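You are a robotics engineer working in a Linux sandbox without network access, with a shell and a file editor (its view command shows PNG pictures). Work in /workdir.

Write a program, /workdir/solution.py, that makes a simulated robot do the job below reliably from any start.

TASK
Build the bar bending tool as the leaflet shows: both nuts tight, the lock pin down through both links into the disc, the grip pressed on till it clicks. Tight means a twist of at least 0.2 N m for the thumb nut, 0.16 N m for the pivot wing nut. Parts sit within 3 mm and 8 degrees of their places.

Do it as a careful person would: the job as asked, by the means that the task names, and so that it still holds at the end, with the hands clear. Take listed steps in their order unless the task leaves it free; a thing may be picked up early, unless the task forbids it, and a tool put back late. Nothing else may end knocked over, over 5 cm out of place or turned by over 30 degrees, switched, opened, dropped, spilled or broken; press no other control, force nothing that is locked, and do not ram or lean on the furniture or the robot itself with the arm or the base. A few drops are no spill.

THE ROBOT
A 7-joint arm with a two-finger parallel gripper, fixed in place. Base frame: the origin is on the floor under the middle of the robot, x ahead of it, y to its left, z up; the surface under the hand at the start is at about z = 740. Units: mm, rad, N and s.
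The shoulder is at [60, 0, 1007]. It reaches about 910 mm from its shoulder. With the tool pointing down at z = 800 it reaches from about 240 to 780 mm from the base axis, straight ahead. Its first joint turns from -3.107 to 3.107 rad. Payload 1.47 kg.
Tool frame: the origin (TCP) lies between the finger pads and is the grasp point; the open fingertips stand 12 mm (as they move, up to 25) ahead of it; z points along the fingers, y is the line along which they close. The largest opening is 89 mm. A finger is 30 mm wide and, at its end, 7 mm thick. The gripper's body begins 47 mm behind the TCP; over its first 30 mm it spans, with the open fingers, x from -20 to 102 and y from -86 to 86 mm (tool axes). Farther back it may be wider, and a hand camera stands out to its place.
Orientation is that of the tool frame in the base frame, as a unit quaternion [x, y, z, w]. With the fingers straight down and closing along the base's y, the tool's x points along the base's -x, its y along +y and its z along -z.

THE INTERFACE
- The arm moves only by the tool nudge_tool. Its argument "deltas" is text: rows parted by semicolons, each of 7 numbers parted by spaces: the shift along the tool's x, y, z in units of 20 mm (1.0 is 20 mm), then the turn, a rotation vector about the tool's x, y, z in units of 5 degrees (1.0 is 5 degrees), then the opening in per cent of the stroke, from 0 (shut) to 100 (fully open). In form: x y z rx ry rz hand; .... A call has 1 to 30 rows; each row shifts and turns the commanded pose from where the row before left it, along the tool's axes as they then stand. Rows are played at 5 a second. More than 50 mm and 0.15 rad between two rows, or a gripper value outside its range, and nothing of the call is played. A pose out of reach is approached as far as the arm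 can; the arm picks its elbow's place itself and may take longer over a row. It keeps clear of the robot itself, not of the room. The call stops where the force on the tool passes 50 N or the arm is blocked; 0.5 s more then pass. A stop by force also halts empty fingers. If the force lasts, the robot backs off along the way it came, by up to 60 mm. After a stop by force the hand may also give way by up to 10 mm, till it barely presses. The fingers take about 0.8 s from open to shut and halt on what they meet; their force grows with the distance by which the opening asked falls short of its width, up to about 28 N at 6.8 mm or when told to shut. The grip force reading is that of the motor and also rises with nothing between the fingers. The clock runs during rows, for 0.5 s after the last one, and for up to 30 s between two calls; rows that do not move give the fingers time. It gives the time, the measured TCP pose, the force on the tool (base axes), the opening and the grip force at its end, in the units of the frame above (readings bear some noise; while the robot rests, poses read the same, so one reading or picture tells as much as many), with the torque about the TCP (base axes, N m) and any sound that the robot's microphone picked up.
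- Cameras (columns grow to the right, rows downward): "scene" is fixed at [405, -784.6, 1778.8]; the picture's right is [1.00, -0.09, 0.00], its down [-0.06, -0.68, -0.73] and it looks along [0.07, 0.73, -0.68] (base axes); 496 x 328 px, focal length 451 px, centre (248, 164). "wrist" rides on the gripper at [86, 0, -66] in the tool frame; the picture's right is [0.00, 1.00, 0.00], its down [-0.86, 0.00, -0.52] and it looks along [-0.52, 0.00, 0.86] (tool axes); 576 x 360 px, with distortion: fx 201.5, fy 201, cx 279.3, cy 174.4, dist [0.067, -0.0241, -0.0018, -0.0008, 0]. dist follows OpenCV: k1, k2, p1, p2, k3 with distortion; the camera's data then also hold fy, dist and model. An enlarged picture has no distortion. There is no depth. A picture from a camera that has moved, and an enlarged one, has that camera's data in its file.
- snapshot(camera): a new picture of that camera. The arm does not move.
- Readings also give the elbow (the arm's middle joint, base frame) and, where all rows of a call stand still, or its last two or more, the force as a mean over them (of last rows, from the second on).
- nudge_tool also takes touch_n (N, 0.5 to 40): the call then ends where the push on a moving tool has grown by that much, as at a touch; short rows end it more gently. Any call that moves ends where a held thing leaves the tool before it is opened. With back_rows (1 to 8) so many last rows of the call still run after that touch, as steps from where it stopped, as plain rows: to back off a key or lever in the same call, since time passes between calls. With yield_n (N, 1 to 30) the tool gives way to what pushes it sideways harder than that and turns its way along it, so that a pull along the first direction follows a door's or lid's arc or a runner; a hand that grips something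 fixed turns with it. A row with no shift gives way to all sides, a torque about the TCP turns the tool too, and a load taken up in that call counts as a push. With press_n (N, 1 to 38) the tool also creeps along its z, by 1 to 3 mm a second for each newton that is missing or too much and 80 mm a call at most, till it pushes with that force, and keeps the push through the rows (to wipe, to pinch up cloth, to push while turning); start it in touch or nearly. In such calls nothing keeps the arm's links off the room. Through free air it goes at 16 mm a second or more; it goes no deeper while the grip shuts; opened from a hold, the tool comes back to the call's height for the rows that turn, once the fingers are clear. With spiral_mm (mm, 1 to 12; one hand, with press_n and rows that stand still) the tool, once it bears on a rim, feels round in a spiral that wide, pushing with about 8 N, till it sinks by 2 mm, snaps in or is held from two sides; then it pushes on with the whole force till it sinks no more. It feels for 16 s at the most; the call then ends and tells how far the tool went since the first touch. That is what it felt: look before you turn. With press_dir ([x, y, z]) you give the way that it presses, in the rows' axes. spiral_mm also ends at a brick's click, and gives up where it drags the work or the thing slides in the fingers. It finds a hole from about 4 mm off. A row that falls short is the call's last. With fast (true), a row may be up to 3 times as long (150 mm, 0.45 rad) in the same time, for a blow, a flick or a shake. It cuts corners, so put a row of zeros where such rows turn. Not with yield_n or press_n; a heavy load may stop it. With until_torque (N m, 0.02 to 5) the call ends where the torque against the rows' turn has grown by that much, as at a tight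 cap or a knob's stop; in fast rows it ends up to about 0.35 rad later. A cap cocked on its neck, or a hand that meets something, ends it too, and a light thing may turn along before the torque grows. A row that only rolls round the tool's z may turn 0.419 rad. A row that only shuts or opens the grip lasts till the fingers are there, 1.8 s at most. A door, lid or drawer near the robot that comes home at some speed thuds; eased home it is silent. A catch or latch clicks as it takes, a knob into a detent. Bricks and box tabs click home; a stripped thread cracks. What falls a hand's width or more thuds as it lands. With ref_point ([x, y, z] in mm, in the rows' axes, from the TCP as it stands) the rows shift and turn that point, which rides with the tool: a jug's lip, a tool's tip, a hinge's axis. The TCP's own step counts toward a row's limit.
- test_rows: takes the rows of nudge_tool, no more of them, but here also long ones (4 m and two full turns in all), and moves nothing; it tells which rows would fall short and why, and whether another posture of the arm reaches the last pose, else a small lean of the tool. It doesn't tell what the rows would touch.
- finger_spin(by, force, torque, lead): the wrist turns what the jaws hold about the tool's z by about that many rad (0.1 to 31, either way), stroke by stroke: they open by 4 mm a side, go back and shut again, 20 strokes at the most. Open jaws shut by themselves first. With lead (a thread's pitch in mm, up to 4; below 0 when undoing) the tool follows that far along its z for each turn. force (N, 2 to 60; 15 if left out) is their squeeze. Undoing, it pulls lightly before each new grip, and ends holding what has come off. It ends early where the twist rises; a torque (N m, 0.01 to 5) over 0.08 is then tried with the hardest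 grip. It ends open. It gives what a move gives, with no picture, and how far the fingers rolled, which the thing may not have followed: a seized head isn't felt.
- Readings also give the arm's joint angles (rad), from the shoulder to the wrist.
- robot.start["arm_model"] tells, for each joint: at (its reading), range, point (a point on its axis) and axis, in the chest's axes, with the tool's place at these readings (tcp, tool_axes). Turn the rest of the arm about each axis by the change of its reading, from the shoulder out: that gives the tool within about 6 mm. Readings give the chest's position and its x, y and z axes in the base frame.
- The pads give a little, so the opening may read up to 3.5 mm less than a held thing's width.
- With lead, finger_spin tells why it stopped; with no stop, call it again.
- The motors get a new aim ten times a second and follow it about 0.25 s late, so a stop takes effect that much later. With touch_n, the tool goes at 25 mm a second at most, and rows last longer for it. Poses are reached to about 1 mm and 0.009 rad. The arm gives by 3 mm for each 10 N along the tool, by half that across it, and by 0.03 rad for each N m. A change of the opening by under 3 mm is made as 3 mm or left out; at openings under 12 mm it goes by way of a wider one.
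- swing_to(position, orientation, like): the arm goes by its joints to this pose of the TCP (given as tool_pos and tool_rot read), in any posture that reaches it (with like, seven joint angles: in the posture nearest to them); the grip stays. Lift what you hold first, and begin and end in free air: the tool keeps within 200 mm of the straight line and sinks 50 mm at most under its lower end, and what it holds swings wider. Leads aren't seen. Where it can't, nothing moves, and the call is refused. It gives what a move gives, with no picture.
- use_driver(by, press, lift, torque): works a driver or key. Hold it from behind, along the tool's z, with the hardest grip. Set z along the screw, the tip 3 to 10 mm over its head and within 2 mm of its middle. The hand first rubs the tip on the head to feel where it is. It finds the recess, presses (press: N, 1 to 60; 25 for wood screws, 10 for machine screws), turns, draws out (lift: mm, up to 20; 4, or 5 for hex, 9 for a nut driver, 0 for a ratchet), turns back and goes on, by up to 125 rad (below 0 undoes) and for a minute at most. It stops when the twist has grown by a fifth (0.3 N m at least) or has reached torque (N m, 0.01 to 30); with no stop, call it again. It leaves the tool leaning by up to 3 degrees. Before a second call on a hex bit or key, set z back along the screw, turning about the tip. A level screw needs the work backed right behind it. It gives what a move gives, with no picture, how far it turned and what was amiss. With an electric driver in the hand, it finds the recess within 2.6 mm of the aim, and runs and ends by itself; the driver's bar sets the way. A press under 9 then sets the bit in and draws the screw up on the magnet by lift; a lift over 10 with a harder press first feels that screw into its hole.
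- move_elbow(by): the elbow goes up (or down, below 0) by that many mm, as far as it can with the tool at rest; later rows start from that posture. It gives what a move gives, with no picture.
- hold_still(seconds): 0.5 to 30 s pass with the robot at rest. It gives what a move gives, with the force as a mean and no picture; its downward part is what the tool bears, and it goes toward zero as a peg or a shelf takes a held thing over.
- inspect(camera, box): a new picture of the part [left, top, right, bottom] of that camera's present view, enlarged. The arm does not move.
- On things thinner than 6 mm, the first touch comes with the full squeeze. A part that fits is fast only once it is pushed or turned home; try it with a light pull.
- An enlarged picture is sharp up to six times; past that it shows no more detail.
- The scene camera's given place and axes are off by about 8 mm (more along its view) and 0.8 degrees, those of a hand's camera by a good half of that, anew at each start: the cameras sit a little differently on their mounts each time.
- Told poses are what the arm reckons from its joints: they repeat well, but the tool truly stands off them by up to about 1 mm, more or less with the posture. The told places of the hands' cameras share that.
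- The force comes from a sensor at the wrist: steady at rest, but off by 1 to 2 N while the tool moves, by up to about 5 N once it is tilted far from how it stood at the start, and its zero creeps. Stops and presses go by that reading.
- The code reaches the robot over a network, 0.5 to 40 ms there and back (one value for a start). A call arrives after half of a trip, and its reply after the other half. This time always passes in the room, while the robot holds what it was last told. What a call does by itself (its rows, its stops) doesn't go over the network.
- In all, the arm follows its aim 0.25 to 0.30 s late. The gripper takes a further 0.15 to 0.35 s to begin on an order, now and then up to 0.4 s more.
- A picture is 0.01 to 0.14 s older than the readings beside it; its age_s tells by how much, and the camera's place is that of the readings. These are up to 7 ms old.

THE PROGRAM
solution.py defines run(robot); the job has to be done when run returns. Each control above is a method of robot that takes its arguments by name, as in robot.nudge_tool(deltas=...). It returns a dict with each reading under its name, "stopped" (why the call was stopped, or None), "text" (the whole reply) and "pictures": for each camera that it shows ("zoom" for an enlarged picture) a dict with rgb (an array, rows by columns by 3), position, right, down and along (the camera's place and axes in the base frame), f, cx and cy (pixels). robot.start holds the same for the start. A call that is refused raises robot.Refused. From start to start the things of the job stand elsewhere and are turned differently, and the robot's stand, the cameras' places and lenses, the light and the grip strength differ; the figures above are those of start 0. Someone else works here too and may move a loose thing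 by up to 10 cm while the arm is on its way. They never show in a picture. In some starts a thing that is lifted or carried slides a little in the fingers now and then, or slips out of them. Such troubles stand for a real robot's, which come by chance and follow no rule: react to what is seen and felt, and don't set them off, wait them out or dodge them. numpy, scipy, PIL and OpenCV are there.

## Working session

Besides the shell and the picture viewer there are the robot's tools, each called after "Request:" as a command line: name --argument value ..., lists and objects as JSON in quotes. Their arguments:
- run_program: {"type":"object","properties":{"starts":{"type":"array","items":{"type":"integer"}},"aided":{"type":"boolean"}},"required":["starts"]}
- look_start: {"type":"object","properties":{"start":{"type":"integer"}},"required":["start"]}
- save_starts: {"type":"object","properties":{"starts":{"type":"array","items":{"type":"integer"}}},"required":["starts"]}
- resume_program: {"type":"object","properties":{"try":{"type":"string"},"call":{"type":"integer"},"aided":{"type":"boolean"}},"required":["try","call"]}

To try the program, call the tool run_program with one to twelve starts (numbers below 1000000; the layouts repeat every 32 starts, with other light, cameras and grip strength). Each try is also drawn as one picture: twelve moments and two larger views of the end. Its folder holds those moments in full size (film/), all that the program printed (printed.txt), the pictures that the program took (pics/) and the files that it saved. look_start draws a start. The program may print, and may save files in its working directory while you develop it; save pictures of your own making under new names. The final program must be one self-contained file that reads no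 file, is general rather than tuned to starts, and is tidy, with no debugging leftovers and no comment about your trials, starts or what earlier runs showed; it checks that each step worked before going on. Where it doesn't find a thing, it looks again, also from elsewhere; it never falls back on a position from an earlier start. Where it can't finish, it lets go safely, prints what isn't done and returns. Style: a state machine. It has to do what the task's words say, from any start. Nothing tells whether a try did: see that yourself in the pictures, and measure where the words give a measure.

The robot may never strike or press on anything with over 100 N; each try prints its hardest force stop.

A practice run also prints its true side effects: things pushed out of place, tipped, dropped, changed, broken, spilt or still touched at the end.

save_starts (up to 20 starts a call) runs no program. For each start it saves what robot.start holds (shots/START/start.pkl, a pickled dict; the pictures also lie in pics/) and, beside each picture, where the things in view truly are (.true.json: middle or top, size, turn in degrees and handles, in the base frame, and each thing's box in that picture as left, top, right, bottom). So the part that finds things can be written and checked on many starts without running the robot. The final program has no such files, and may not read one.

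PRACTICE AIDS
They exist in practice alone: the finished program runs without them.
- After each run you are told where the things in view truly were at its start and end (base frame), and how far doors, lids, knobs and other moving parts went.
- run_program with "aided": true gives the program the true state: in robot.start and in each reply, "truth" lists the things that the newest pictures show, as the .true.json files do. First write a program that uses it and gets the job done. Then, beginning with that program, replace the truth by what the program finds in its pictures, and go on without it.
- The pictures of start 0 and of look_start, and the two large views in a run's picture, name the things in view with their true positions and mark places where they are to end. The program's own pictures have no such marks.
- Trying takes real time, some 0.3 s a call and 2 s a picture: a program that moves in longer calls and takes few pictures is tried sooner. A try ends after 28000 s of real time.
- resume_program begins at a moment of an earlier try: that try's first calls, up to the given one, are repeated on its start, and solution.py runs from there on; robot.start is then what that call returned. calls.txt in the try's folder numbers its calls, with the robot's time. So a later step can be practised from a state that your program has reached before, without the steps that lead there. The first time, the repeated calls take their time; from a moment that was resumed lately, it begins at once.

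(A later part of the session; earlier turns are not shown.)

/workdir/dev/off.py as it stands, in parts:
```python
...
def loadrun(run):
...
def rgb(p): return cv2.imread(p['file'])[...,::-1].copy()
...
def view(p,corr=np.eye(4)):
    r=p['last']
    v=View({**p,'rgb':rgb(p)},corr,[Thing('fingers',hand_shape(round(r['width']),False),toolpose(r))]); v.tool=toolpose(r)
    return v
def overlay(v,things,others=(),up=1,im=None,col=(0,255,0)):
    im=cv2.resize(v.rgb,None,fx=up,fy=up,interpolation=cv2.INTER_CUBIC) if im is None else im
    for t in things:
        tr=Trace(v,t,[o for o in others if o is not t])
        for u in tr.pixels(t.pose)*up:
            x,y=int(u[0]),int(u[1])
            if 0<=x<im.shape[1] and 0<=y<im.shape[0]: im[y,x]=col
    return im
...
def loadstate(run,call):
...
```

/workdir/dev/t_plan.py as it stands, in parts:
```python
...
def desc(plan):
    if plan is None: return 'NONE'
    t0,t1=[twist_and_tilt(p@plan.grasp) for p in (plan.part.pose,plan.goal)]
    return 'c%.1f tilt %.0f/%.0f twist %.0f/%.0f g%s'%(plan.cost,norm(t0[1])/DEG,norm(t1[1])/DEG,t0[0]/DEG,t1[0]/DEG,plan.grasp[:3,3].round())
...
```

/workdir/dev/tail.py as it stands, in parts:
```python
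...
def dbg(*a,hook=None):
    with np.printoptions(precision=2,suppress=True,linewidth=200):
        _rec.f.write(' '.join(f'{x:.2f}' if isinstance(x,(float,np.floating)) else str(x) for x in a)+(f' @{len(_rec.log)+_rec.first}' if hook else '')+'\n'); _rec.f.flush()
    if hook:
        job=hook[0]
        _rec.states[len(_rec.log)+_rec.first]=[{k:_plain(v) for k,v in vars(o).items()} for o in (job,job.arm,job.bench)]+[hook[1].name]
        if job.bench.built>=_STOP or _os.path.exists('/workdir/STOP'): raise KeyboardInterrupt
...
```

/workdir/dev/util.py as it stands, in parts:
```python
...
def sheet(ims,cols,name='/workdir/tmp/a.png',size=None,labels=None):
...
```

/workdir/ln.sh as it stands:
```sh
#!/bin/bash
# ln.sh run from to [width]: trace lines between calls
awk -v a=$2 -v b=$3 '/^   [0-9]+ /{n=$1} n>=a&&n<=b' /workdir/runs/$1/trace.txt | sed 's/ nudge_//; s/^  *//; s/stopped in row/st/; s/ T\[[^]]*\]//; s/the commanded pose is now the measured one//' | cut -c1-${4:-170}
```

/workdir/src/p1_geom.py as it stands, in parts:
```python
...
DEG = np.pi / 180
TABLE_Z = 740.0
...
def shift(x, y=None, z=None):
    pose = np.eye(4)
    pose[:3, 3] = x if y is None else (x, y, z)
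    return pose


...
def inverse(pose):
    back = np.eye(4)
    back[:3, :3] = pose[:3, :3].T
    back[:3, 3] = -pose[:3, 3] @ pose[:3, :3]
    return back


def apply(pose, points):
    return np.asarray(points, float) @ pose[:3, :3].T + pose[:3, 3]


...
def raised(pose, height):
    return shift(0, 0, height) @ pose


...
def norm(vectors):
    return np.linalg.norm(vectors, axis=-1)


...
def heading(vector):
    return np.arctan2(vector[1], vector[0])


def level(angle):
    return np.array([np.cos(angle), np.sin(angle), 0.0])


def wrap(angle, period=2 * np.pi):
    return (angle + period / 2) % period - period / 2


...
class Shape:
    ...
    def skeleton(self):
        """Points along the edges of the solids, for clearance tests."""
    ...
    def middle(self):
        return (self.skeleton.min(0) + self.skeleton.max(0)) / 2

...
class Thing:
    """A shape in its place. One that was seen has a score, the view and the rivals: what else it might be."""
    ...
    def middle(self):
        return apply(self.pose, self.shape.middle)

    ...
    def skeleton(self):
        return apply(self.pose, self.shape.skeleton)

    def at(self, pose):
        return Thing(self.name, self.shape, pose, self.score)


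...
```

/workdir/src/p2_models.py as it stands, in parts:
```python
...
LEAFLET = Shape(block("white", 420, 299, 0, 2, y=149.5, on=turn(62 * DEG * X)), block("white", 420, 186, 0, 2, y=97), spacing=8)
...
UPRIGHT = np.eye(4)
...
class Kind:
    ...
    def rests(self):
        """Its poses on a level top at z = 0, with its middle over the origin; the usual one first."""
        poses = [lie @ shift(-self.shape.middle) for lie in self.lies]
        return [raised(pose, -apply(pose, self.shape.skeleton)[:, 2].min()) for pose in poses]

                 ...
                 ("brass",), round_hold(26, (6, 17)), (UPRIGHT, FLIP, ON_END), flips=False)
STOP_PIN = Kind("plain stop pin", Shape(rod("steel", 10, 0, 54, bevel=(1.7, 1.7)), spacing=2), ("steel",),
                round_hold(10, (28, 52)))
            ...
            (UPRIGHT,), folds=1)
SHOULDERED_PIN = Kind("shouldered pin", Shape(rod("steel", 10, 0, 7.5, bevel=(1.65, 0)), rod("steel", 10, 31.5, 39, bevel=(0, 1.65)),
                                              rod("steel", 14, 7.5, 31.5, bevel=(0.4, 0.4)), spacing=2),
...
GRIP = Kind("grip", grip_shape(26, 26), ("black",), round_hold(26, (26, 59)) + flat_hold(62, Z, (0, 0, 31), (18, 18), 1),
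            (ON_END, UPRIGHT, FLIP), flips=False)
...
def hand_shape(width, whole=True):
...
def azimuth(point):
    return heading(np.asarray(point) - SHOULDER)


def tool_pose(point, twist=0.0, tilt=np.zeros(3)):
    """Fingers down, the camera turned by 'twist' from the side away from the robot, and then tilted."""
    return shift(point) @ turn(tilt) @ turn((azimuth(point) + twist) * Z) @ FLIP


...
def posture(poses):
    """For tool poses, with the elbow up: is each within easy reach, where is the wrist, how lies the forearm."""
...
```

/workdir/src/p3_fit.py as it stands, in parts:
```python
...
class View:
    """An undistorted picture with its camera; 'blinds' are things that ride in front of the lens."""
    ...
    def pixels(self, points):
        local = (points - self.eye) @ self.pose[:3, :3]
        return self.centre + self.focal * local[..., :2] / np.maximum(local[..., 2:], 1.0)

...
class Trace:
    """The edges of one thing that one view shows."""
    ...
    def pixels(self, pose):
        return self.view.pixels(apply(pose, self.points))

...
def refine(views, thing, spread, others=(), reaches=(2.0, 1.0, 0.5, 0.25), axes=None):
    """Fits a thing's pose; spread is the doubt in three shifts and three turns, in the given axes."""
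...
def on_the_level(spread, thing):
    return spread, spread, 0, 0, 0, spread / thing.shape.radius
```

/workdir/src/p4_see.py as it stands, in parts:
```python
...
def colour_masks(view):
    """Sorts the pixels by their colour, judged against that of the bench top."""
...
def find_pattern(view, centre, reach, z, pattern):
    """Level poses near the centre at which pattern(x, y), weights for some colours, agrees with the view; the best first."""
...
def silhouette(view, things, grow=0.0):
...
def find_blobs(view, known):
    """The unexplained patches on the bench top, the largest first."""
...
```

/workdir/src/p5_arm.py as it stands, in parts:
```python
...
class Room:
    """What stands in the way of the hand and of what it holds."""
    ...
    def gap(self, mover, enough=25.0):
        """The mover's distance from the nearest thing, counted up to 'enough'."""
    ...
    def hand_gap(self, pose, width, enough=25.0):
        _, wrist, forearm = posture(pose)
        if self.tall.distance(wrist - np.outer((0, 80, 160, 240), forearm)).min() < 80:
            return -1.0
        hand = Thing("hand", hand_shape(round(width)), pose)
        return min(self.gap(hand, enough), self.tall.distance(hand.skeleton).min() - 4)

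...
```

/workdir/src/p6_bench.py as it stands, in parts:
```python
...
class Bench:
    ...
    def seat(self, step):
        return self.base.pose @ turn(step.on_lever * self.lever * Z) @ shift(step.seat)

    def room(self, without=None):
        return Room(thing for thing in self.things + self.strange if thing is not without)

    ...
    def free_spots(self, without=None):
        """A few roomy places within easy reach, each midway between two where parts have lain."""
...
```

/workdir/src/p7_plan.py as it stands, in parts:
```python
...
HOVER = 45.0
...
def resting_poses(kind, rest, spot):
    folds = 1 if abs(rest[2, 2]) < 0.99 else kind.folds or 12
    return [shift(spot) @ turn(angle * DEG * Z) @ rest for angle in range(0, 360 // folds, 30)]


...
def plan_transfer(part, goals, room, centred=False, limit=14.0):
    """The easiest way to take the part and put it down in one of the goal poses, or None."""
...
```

```bash
cd /workdir && grep -H '^locate leaf' runs/02[01]*/trace.txt | awk '{printf "%s %s %s; ",substr($1,6,10),$3,$4}'; cat > dev/t_leaf.py <<'E'
exec(open('/workdir/dev/off.py').read())
ims=[]
for run in sys.argv[1:]:
    start,log,pics=loadrun(run)
    near=find_pattern(View(start['pictures']['scene']), (400, 0), 700, TABLE_Z + 16, base_pattern)[0][:3, 3]
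    v=view(pics[1]); m=colour_masks(v); out=[]; ths=[]
    for pose in find_pattern(v,near,400,TABLE_Z,leaflet_pattern):
        th,s=max((refine([v], st, on_the_level(10, st), reaches=(8, 5, 3, 2)) for st in [Thing('l',LEAFLET,pose@shift(a,0,0)) for a in range(-60,61,15)]),key=lambda f:f[1])
        sil=silhouette(v,[th]); ths.append(th)
        out.append('s%.2f w%.2f n%d base%s face%.0f'%(s,m['white'][sil].mean(),len(Trace(v,th,()).points),apply(inverse(th.pose),near)[:2].round(),wrap(heading(th.pose[:,1])-azimuth(th.pose[:3,3]))/DEG))
    print(run,*out,sep=' | ')
    im=overlay(v,ths); im[m['white']]=im[m['white']]//2+np.uint8([0,0,127]); ims.append(im)
sheet(ims[:4],2)
E
python3 dev/t_leaf.py 021_start{4,5,6,0,1,8} 020_start{2,3} 011_start{7,9,10}
```

```text
020_start2 4 0.84; 020_start2 4 0.93; 020_start3 4 0.84; 020_start3 4 0.90; 021_start0 4 0.87; 021_start0 4 0.88; 021_start1 4 0.78; 021_start1 4 0.83; 021_start4 4 0.90; 021_start4 4 0.97; 021_start5 4 0.90; 021_start5 4 1.00; 021_start6 4 0.87; 021_start6 4 0.82; 021_start8 4 0.84; 021_start8 4 0.92; 021_start4 | s0.90 w0.68 n104 base[-102. -126.] face-3 | s0.49 w0.49 n122 base[217.  70.] face-96 | s0.77 w0.95 n13 base[ 163. -344.] face-135 | s0.32 w0.46 n267 base[-324.  124.] face60
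021_start5 | s0.90 w0.74 n102 base[  -6. -149.] face9 | s0.33 w0.59 n231 base[273.  97.] face-67 | s0.85 w0.96 n9 base[ 132. -332.] face-154 | s0.43 w0.37 n174 base[-213.  133.] face88
021_start6 | s0.35 w0.73 n220 base[436. 117.] face-59 | s0.87 w0.68 n109 base[ 17. -82.] face18 | s0.77 w0.03 n60 base[ 279. -272.] face-122 | s0.40 w0.64 n172 base[-388.  120.] face90
021_start0 | s0.87 w0.73 n105 base[ -41. -127.] face10 | s0.42 w0.75 n166 base[444.  89.] face-75 | s0.37 w0.41 n192 base[-213.  135.] face81 | s0.78 w0.09 n63 base[ 298. -222.] face-129
021_start1 | s0.78 w0.88 n109 base[ -20. -106.] face15 | s0.34 w0.79 n255 base[268.  94.] face-62 | s0.66 w0.25 n72 base[ -68. -455.] face62 | s0.40 w0.91 n152 base[ 15. 385.] face-180
021_start8 | s0.84 w0.67 n99 base[ 106. -121.] face9 | s0.39 w0.46 n118 base[-233.   67.] face100 | s0.26 w0.67 n202 base[430. 118.] face-58 | s0.76 w0.07 n65 base[ 227. -224.] face-121
020_start2 | s0.84 w0.72 n99 base[  14. -159.] face-1 | s0.42 w0.76 n159 base[453. 105.] face-80 | s0.41 w0.70 n151 base[-452.   97.] face82 | s0.75 w0.02 n63 base[ 292. -201.] face-130
020_start3 | s0.84 w0.66 n101 base[ -60. -167.] face-2 | s0.45 w0.65 n166 base[-550.  113.] face77 | s0.83 w0.91 n12 base[-140. -351.] face103 | s0.42 w0.35 n120 base[193.  76.] face-91
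011_start7 | s0.86 w0.76 n104 base[  13. -135.] face-5 | s0.79 w0.40 n65 base[-105. -478.] face49 | s0.37 w0.71 n221 base[321. 112.] face-81 | s0.32 w0.40 n199 base[-205.  122.] face77
011_start9 | s0.88 w0.70 n100 base[ -59. -149.] face17 | s0.99 w0.93 n9 base[-116. -342.] face136 | s0.42 w0.42 n134 base[178.  59.] face-64
011_start10 | s0.90 w0.67 n109 base[-116. -105.] face15 | s0.31 w0.53 n178 base[-386.  164.] face78 | s0.52 w0.65 n156 base[277.  54.] face-79 | s0.99 w0.90 n8 base[  46. -342.] face-164
```

View /workdir/tmp/a.png

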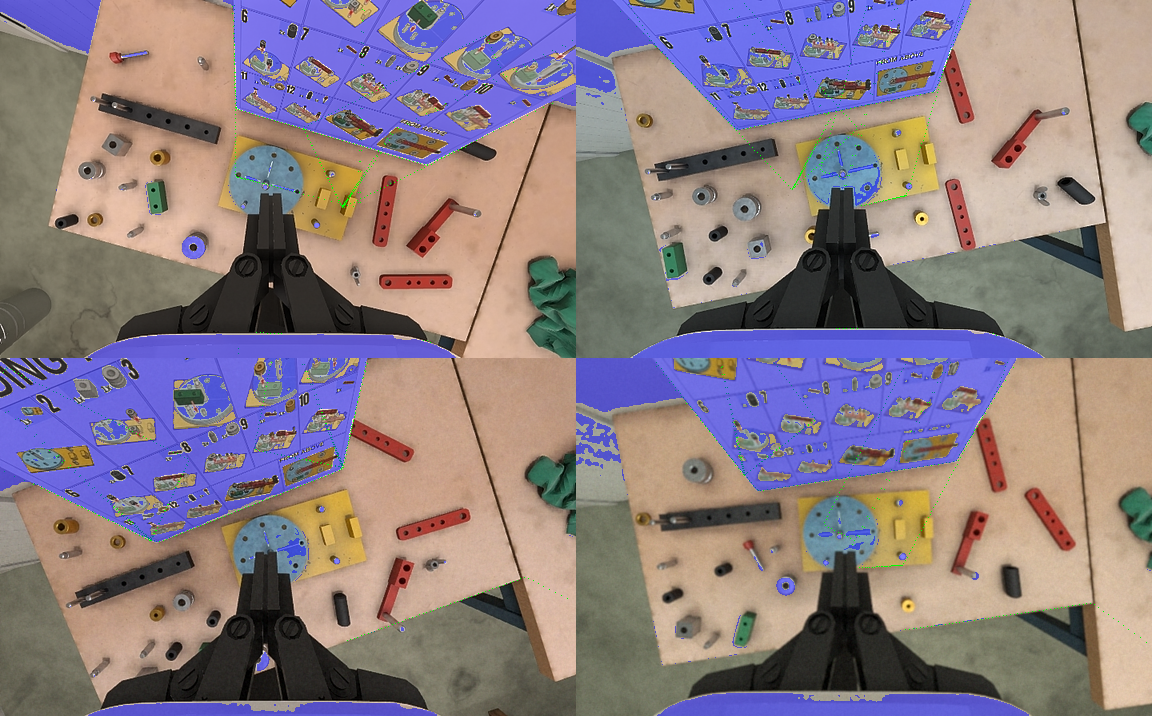

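```bash
cd /workdir && cat > dev/t1.py <<'E'
exec(open('/workdir/dev/t_plan.py').read().split("if __name__")[0])
job=loadstate('021_start0',823); b=job.bench; part=job.part; b.loose=[p for p in b.loose if norm(p.middle-part.middle)>3]; room=b.room(); seat=b.seat(job.step)
print(part.pose[:3,2],part.middle,seat[:3,3],[(t.name,t.middle.round(),t.shape.prisms[0].half.round()) for t in b.strange+b.loose],np.array(b.free_spots()).round())
print(desc(plan_transfer(part,[part.pose],room,limit=20)))
for lim in (14,25):
  print([desc(plan_transfer(part.at(s),[seat],room,limit=lim))[:18] for s in resting_poses(GRIP,GRIP.rests[0],b.free_spots()[0])])
job=loadstate('021_start6',377); b=job.bench; part=job.part; b.loose=[p for p in b.loose if norm(p.middle-part.middle)>3]; room=b.room()
print(apply(inverse(b.leaflet.pose),part.middle),[(t.name,t.middle.round()) for t in b.strange+b.loose])
hand, itself = Thing("hand", hand_shape(0), UPRIGHT), Room([part])
for lean, veer, aside in product((0.45, 0.7, 0.95), (0,), (0, -0.5, 0.5)):
        away = level(azimuth(part.middle) + veer)
        across = np.cross(away, Z)
        start = tool_pose(part.middle + aside * part.shape.radius * across, veer, lean * across)
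        start = raised(start, TABLE_Z + 2.5 - hand.at(start).skeleton[:, 2].min()); g0=itself.gap(hand.at(start))
        while itself.gap(hand.at(start)) < 4: start = shift(2 * away) @ start
        dbg(lean,aside,g0,posture(np.array([start, raised(start, HOVER)]))[0],room.hand_gap(start,0),room.gap(part))
E
python3 dev/t1.py
```

```text
[-0.7  -0.71  0.  ] [625.13 -24.31 752.89] [624.25 170.64 782.  ] [('unknown thing', array([ 94., 401., 755.]), array([62., 10., 15.])), ('unknown thing', array([ 67., 387., 755.]), array([37., 12., 15.])), ('unknown thing', array([402.,  52., 755.]), array([107.,  53.,  15.])), ('unknown thing', array([ 620., -172.,  755.]), array([113.,  60.,  15.])), ('unknown thing', array([ 726., -116.,  755.]), array([164., 126.,  15.])), ('unknown thing', array([ 644., -191.,  755.]), array([179.,  86.,  15.])), ('unknown thing', array([306., 768., 755.]), array([53.,  8., 15.]))] [[164. 514. 740.]
 [230. 506. 740.]
 [271. 459. 740.]
 [275. 398. 740.]]
NONE
['c7.5 tilt 30/60 tw', 'c7.3 tilt 30/60 tw', 'c7.3 tilt 30/60 tw', 'c7.3 tilt 30/60 tw', 'c7.3 tilt 30/60 tw', 'c7.4 tilt 30/60 tw', 'c7.6 tilt 30/60 tw', 'c7.5 tilt 30/60 tw', 'NONE', 'c11.1 tilt 60/30 t', 'c7.5 tilt 30/60 tw', 'c7.6 tilt 30/60 tw']
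['c7.5 tilt 30/60 tw', 'c7.3 tilt 30/60 tw', 'c7.3 tilt 30/60 tw', 'c7.3 tilt 30/60 tw', 'c7.3 tilt 30/60 tw', 'c7.4 tilt 30/60 tw', 'c7.6 tilt 30/60 tw', 'c7.5 tilt 30/60 tw', 'NONE', 'c11.1 tilt 60/30 t', 'c7.5 tilt 30/60 tw', 'c7.6 tilt 30/60 tw']
[301.44  26.32   4.  ] [('unknown thing', array([244., 220., 755.])), ('unknown thing', array([453.,  16., 755.])), ('thrust washer', array([477., 543., 744.])), ('lock pin', array([436., 108., 747.])), ('grip', array([547.,  55., 753.])), ('wing nut', array([714., -82., 751.]))]
0.45 0 -3.97 [False False] 22.31 25.00
0.45 -0.50 -3.73 [False False] -2.98 25.00
0.45 0.50 -4.00 [False False] 25.00 25.00
0.70 0 -3.80 [False False] 13.33 25.00
0.70 -0.50 -3.95 [False False] -4.82 25.00
0.70 0.50 -3.95 [False False] 25.00 25.00
0.95 0 -3.51 [False False] 6.59 25.00
0.95 -0.50 -3.95 [False False] -12.87 25.00
0.95 0.50 -1.51 [False False] 5.55 25.00
```

```bash
cd /workdir && ./ln.sh 021_start0 226 240 150 | grep -v still; ./ln.sh 021_start0 336 336 150;  ./ln.sh 021_start0 410 440 130 | grep -E 'seen|pic|!!' | tr '\n' ' ' | sed 's/shouldered pin/SP/g; s/plain stop pin/PP/g'; echo; ./ln.sh 021_start0 608 630 130 | grep -E 'seen|pic|!!|plan' | tr '\n' ' '| sed 's/shouldered pin/SP/g; s/plain stop pin/PP/g'
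```

```text
226 t350.9 n1  p[488.8,269.8,798.2] F[1.6,-2.2,0.5] w15.2/0.1 j7 -0.213 
227 t353.1 n8  p[488.1,270.3,855.8] F[0.1,0.1,0.3] w15.6/0.1 j7 -0.188 
== CHECK 5 plain stop pin @227
228 pic 86
check 0.88 [-0.02  0.24 -0.5 ] -0.00
== CHOOSE 6 stop roller @228
229 t359.3 n24  p[145.7,488.9,904.4] F[0.1,0.1,0.1] w0.0/22.6 j7 -2.023 
230 pic 87
seen [175. 533. 753.] ['stop roller/1/0 0.71', 'stop roller/0/29 0.31', 'stop roller/0/113 0.23', 'stop roller/0/112 0.23']
second 0.72
plan True 0.39 [ 0.    0.   29.41] [ 0.  0. -1.]
== TAKE 6 stop roller @230
231 t364.3 n20  p[175.9,534.0,815.5] F[0.1,0.1,0.0] w34.0/0.1 j7 0.075 
232 pic 88
hover 0.73 [-0.1   0.13  0.  ]
233 t367.9 n15 {touch_n: 5} p[175.9,534.1,769.4] F[-0.2,0.0,0.2] w34.0/0.0 j7 0.082 
234 t369.2 n1  p[175.9,534.2,769.4] F[0.0,0.1,0.2] w24.3/28.4 j7 0.084 
235 t370.7 n6  p[175.8,533.7,814.4] F[0.2,0.3,-0.1] w0.0/22.8 j7 0.079 st 6: the held thing left the tool; 
!! TAKE the stop roller slipped out of the fingers
== RECOVER 6 stop roller @235
236 t373.0 n9  p[175.9,533.3,889.7] F[0.0,-0.2,-0.1] w0.0/22.6 j7 0.072 
== CHOOSE 6 stop roller @236
237 t377.8 n21  p[280.9,424.9,904.2] F[0.0,0.5,0.1] w0.0/22.4 j7 2.042 
238 pic 89
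seen [285. 479. 753.] ['stop roller/1/0 0.77', 'grip/-1/-90 0.24', 'stop roller/0/-178 0.21', 'grip/1/0 0.21']
second 0.70
plan True 0.39 [ 0.    0.   29.41] [ 0.  0. -1.]
== TAKE 6 stop roller @238
239 t382.8 n19  p[284.2,479.6,814.5] F[0.0,0.1,-0.1] w34.0/0.0 j7 0.096 
240 pic 90
hover 0.73 [ 0.15 -0.19  0.  ]
336 pic 130
in hand 0.65 [-0.23 -0.57  0.5 ] [-0.1   0.07  0.  ]
== ALIGN 10 shouldered pin @336
410 pic 165 seen [ 684. -199.  747.] ['SP/0/130 0.32', 'wing nut/1/0 0.31', 'wing nut/1/0 0.27', 'wing nut/-1/-91 0.26'] 412 pic 166 414 pic 167 416 pic 168 417 pic 169 seen [195. 564. 747.] ['SP/0/24 0.38', 'wing nut/1/0 0.29', 'wing nut/-1/-77 0.26', 'wing nut/0/-29 0.25'] 419 pic 170 seen [195. 564. 747.] ['SP/0/23 0.31', 'wing nut/1/0 0.28', 'wing nut/-1/-81 0.25', 'wing nut/0/-33 0.22'] !! CHOOSE a second look does not show the SP 422 pic 171 423 pic 172 seen [195. 564. 747.] ['SP/0/22 0.36', 'wing nut/1/0 0.28', 'wing nut/0/-65 0.26', 'wing nut/0/-33 0.25'] 425 pic 173 seen [195. 564. 747.] ['SP/0/23 0.30', 'wing nut/1/0 0.26', 'wing nut/0/-97 0.22', 'wing nut/0/-40 0.22'] !! CHOOSE a second look does not show the SP 428 pic 174 429 pic 175 seen [201. 560. 751.] ['wing nut/1/0 0.34', 'wing nut/1/0 0.33', 'wing nut/-1/-78 0.31', 'wing nut/0/-62 0.27'] 431 pic 176 433 pic 177 434 pic 178 seen [195. 562. 747.] ['SP/0/25 0.58', 'wing nut/1/0 0.32', 'wing nut/1/0 0.32', 'SP/0/25 0.31'] 436 pic 179 seen [195. 562. 747.] ['SP/0/25 0.43', 'SP/0/25 0.40', 'SP/0/17 0.36', 'wing nut/1/0 0.29'] !! CHOOSE a second look does not show the SP 439 pic 180 440 pic 181 seen [199. 563. 751.] ['wing nut/1/0 0.39', 'wing nut/1/0 0.33', 'SP/0/29 0.31', 'wing nut/-1/-79 0.28'] 
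609 pic 278 610 pic 279 611 pic 280 seen [195. 564. 747.] ['SP/0/22 0.35', 'wing nut/1/0 0.33', 'wing nut/-0/123 0.27', 'wing nut/0/-89 0.26'] 613 pic 281 614 pic 282 seen [195. 564. 747.] ['SP/0/27 0.39', 'wing nut/1/0 0.34', 'wing nut/0/-51 0.28', 'wing nut/-0/114 0.28'] 616 pic 283 seen [195. 564. 747.] ['SP/0/28 0.34', 'wing nut/1/0 0.30', 'wing nut/0/-51 0.26', 'wing nut/-0/113 0.23'] !! CHOOSE a second look does not show the SP 619 pic 284 620 pic 285 seen [193. 558. 751.] ['wing nut/1/0 0.32', 'SP/0/27 0.30', 'wing nut/-0/-64 0.25', 'wing nut/0/-41 0.24'] 622 pic 286 623 pic 287 seen [190. 560. 751.] ['wing nut/1/0 0.35', 'SP/0/28 0.30', 'wing nut/1/0 0.27', 'SP/1/0 0.25'] 625 pic 288 626 pic 289 seen [197. 560. 747.] ['SP/0/25 0.61', 'SP/0/26 0.60', 'wing nut/1/0 0.38', 'SP/0/18 0.35'] 628 pic 290 seen [197. 560. 747.] ['SP/0/25 0.54', 'SP/0/25 0.54', 'SP/0/16 0.36', 'wing nut/1/0 0.32'] plan True 11.57 [20.13  0.    6.38] [-0.5   0.    0.87] 630 pic 291 
```

```bash
cd /workdir && ./ln.sh 021_start0 334 337 150 | grep -v 'in hand'; cat > dev/t1.py <<'E'
exec(open('/workdir/dev/off.py').read())
start,log,pics=loadrun('021_start0'); job=loadstate('021_start0',628); ims=[]
for n in (169,170,178,179,289,290):
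    v=view(pics[n],job.arm.correction); im=overlay(v,[job.part]); c=v.pixels(job.part.middle).astype(int); 
    ims.append(im[max(c[1]-120,0):c[1]+120,max(c[0]-150,0):c[0]+150])
for n in (164,166,167):
    v=view(pics[n],job.arm.correction); im=v.rgb.copy()
    for b in find_blobs(v,job.bench.things): im[b.mask]=im[b.mask]//2+np.uint8([0,0,127])
    ims.append(im)
sheet(ims,3,size=(380,260))
E
python3 dev/t1.py
```

```text
334 t537.5 n1  p[227.9,575.4,776.0] F[0.0,-0.1,0.5] w14.1/27.9 j7 0.094 
335 t539.2 n6  p[227.9,575.5,821.2] F[0.2,0.3,-0.3] w14.1/27.7 j7 0.084 
336 pic 130
== ALIGN 10 shouldered pin @336
337 t541.1 n25  p[251.2,552.7,891.4] F[-0.6,0.2,0.4] w0.0/22.7 j7 0.176 heard: thud | st 6: the held thing left the tool; 
!! ALIGN the hand did not get to its place (st 6: the held thing left the tool)
== RECOVER 10 shouldered pin @337
```

View /workdir/tmp/a.png

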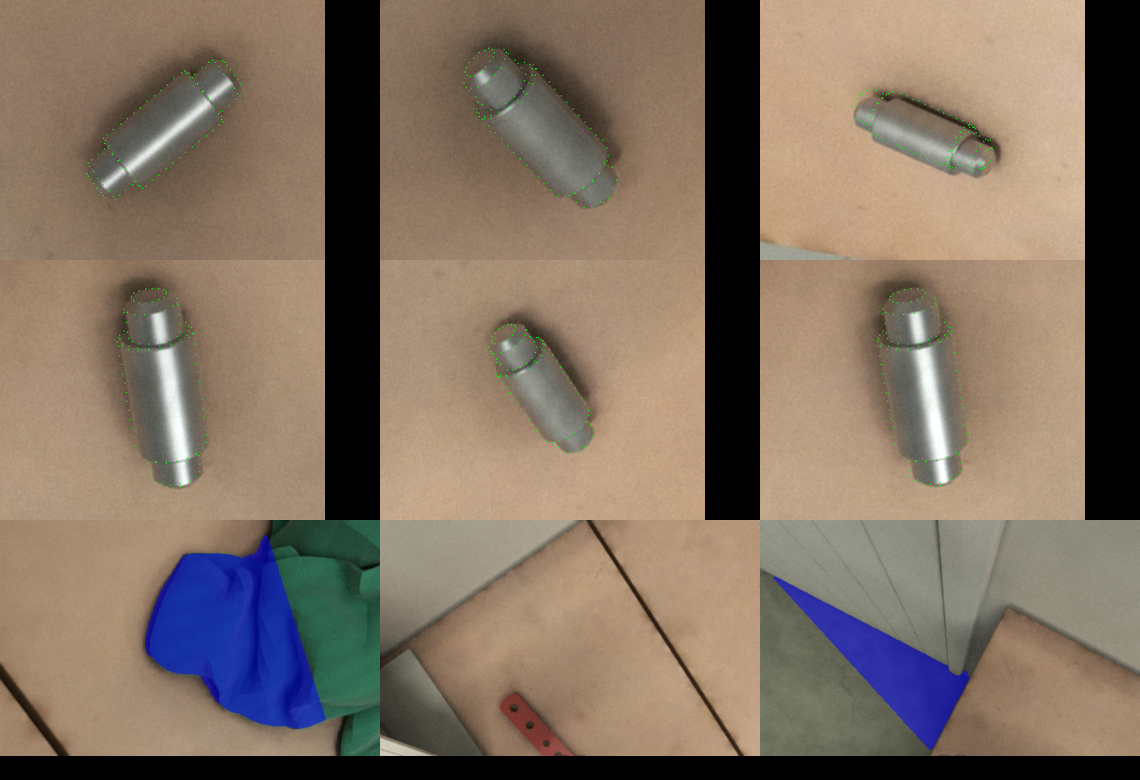

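```bash
cd /workdir && ls && wc -l src/*.py dev/*.py && cat mk.sh sm.sh tr.sh ln.sh
```

```text
dev
ln.sh
mk.sh
pics
runs
shots
sm.sh
solution.py
src
start0
tmp
tr.sh
   265 src/p1_geom.py
   228 src/p2_models.py
   134 src/p3_fit.py
   166 src/p4_see.py
   195 src/p5_arm.py
   191 src/p6_bench.py
   130 src/p7_plan.py
   342 src/p8_job.py
    19 dev/e1.py
    17 dev/e2.py
    35 dev/e3.py
    16 dev/e4.py
    30 dev/e5.py
    27 dev/e6.py
    16 dev/e7.py
     4 dev/ed.py
    55 dev/lib0.py
    20 dev/lint.py
    22 dev/m_base.py
    37 dev/m_env.py
    67 dev/m_parts.py
    37 dev/meas.py
    51 dev/off.py
     9 dev/show.py
    10 dev/t1.py
    13 dev/t2.py
    24 dev/t_cal.py
    23 dev/t_id.py
    13 dev/t_leaf.py
    28 dev/t_plan.py
    11 dev/t_rep.py
    24 dev/t_set.py
    71 dev/tail.py
    22 dev/util.py
    26 dev/x1.py
     1 dev/x2.py
  2379 total
#!/bin/bash
# mk.sh STOP [run call]
cd /workdir; cat src/p*.py $X dev/tail.py > solution.py; echo "_STOP=${1:-99}; _FROM=('$2',${3:-0})" >> solution.py; python3 -B -c "import solution"; python3 dev/lint.py
#!/bin/bash
# sm.sh prefix : setbacks per run
for d in /workdir/runs/$1*; do echo "-- $(basename $d): $(grep '^==' $d/trace.txt | tail -1) $(tail -1 $d/trace.txt)"; awk '/^==/{s=$3" "$NF} /^!!|^Traceback|Error/{print "  ",s,$0}' $d/trace.txt | sed 's/the hand did not get to its place//; s/stopped in row [0-9]*: //' | cut -c1-130 | head -${2:-10}; done
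#!/bin/bash
# tr.sh run : summary lines
grep -v '^  ' /workdir/runs/$1/trace.txt | grep -Ev '^== (TAKE|ALIGN|INSERT|CHECK|THREAD|TIGHTEN)|^rack|^locate' | cut -c1-${2:-170}
#!/bin/bash
# ln.sh run from to [width]: trace lines between calls
awk -v a=$2 -v b=$3 '/^   [0-9]+ /{n=$1} n>=a&&n<=b' /workdir/runs/$1/trace.txt | sed 's/ nudge_//; s/^  *//; s/stopped in row/st/; s/ T\[[^]]*\]//; s/the commanded pose is now the measured one//' | cut -c1-${4:-170}
```

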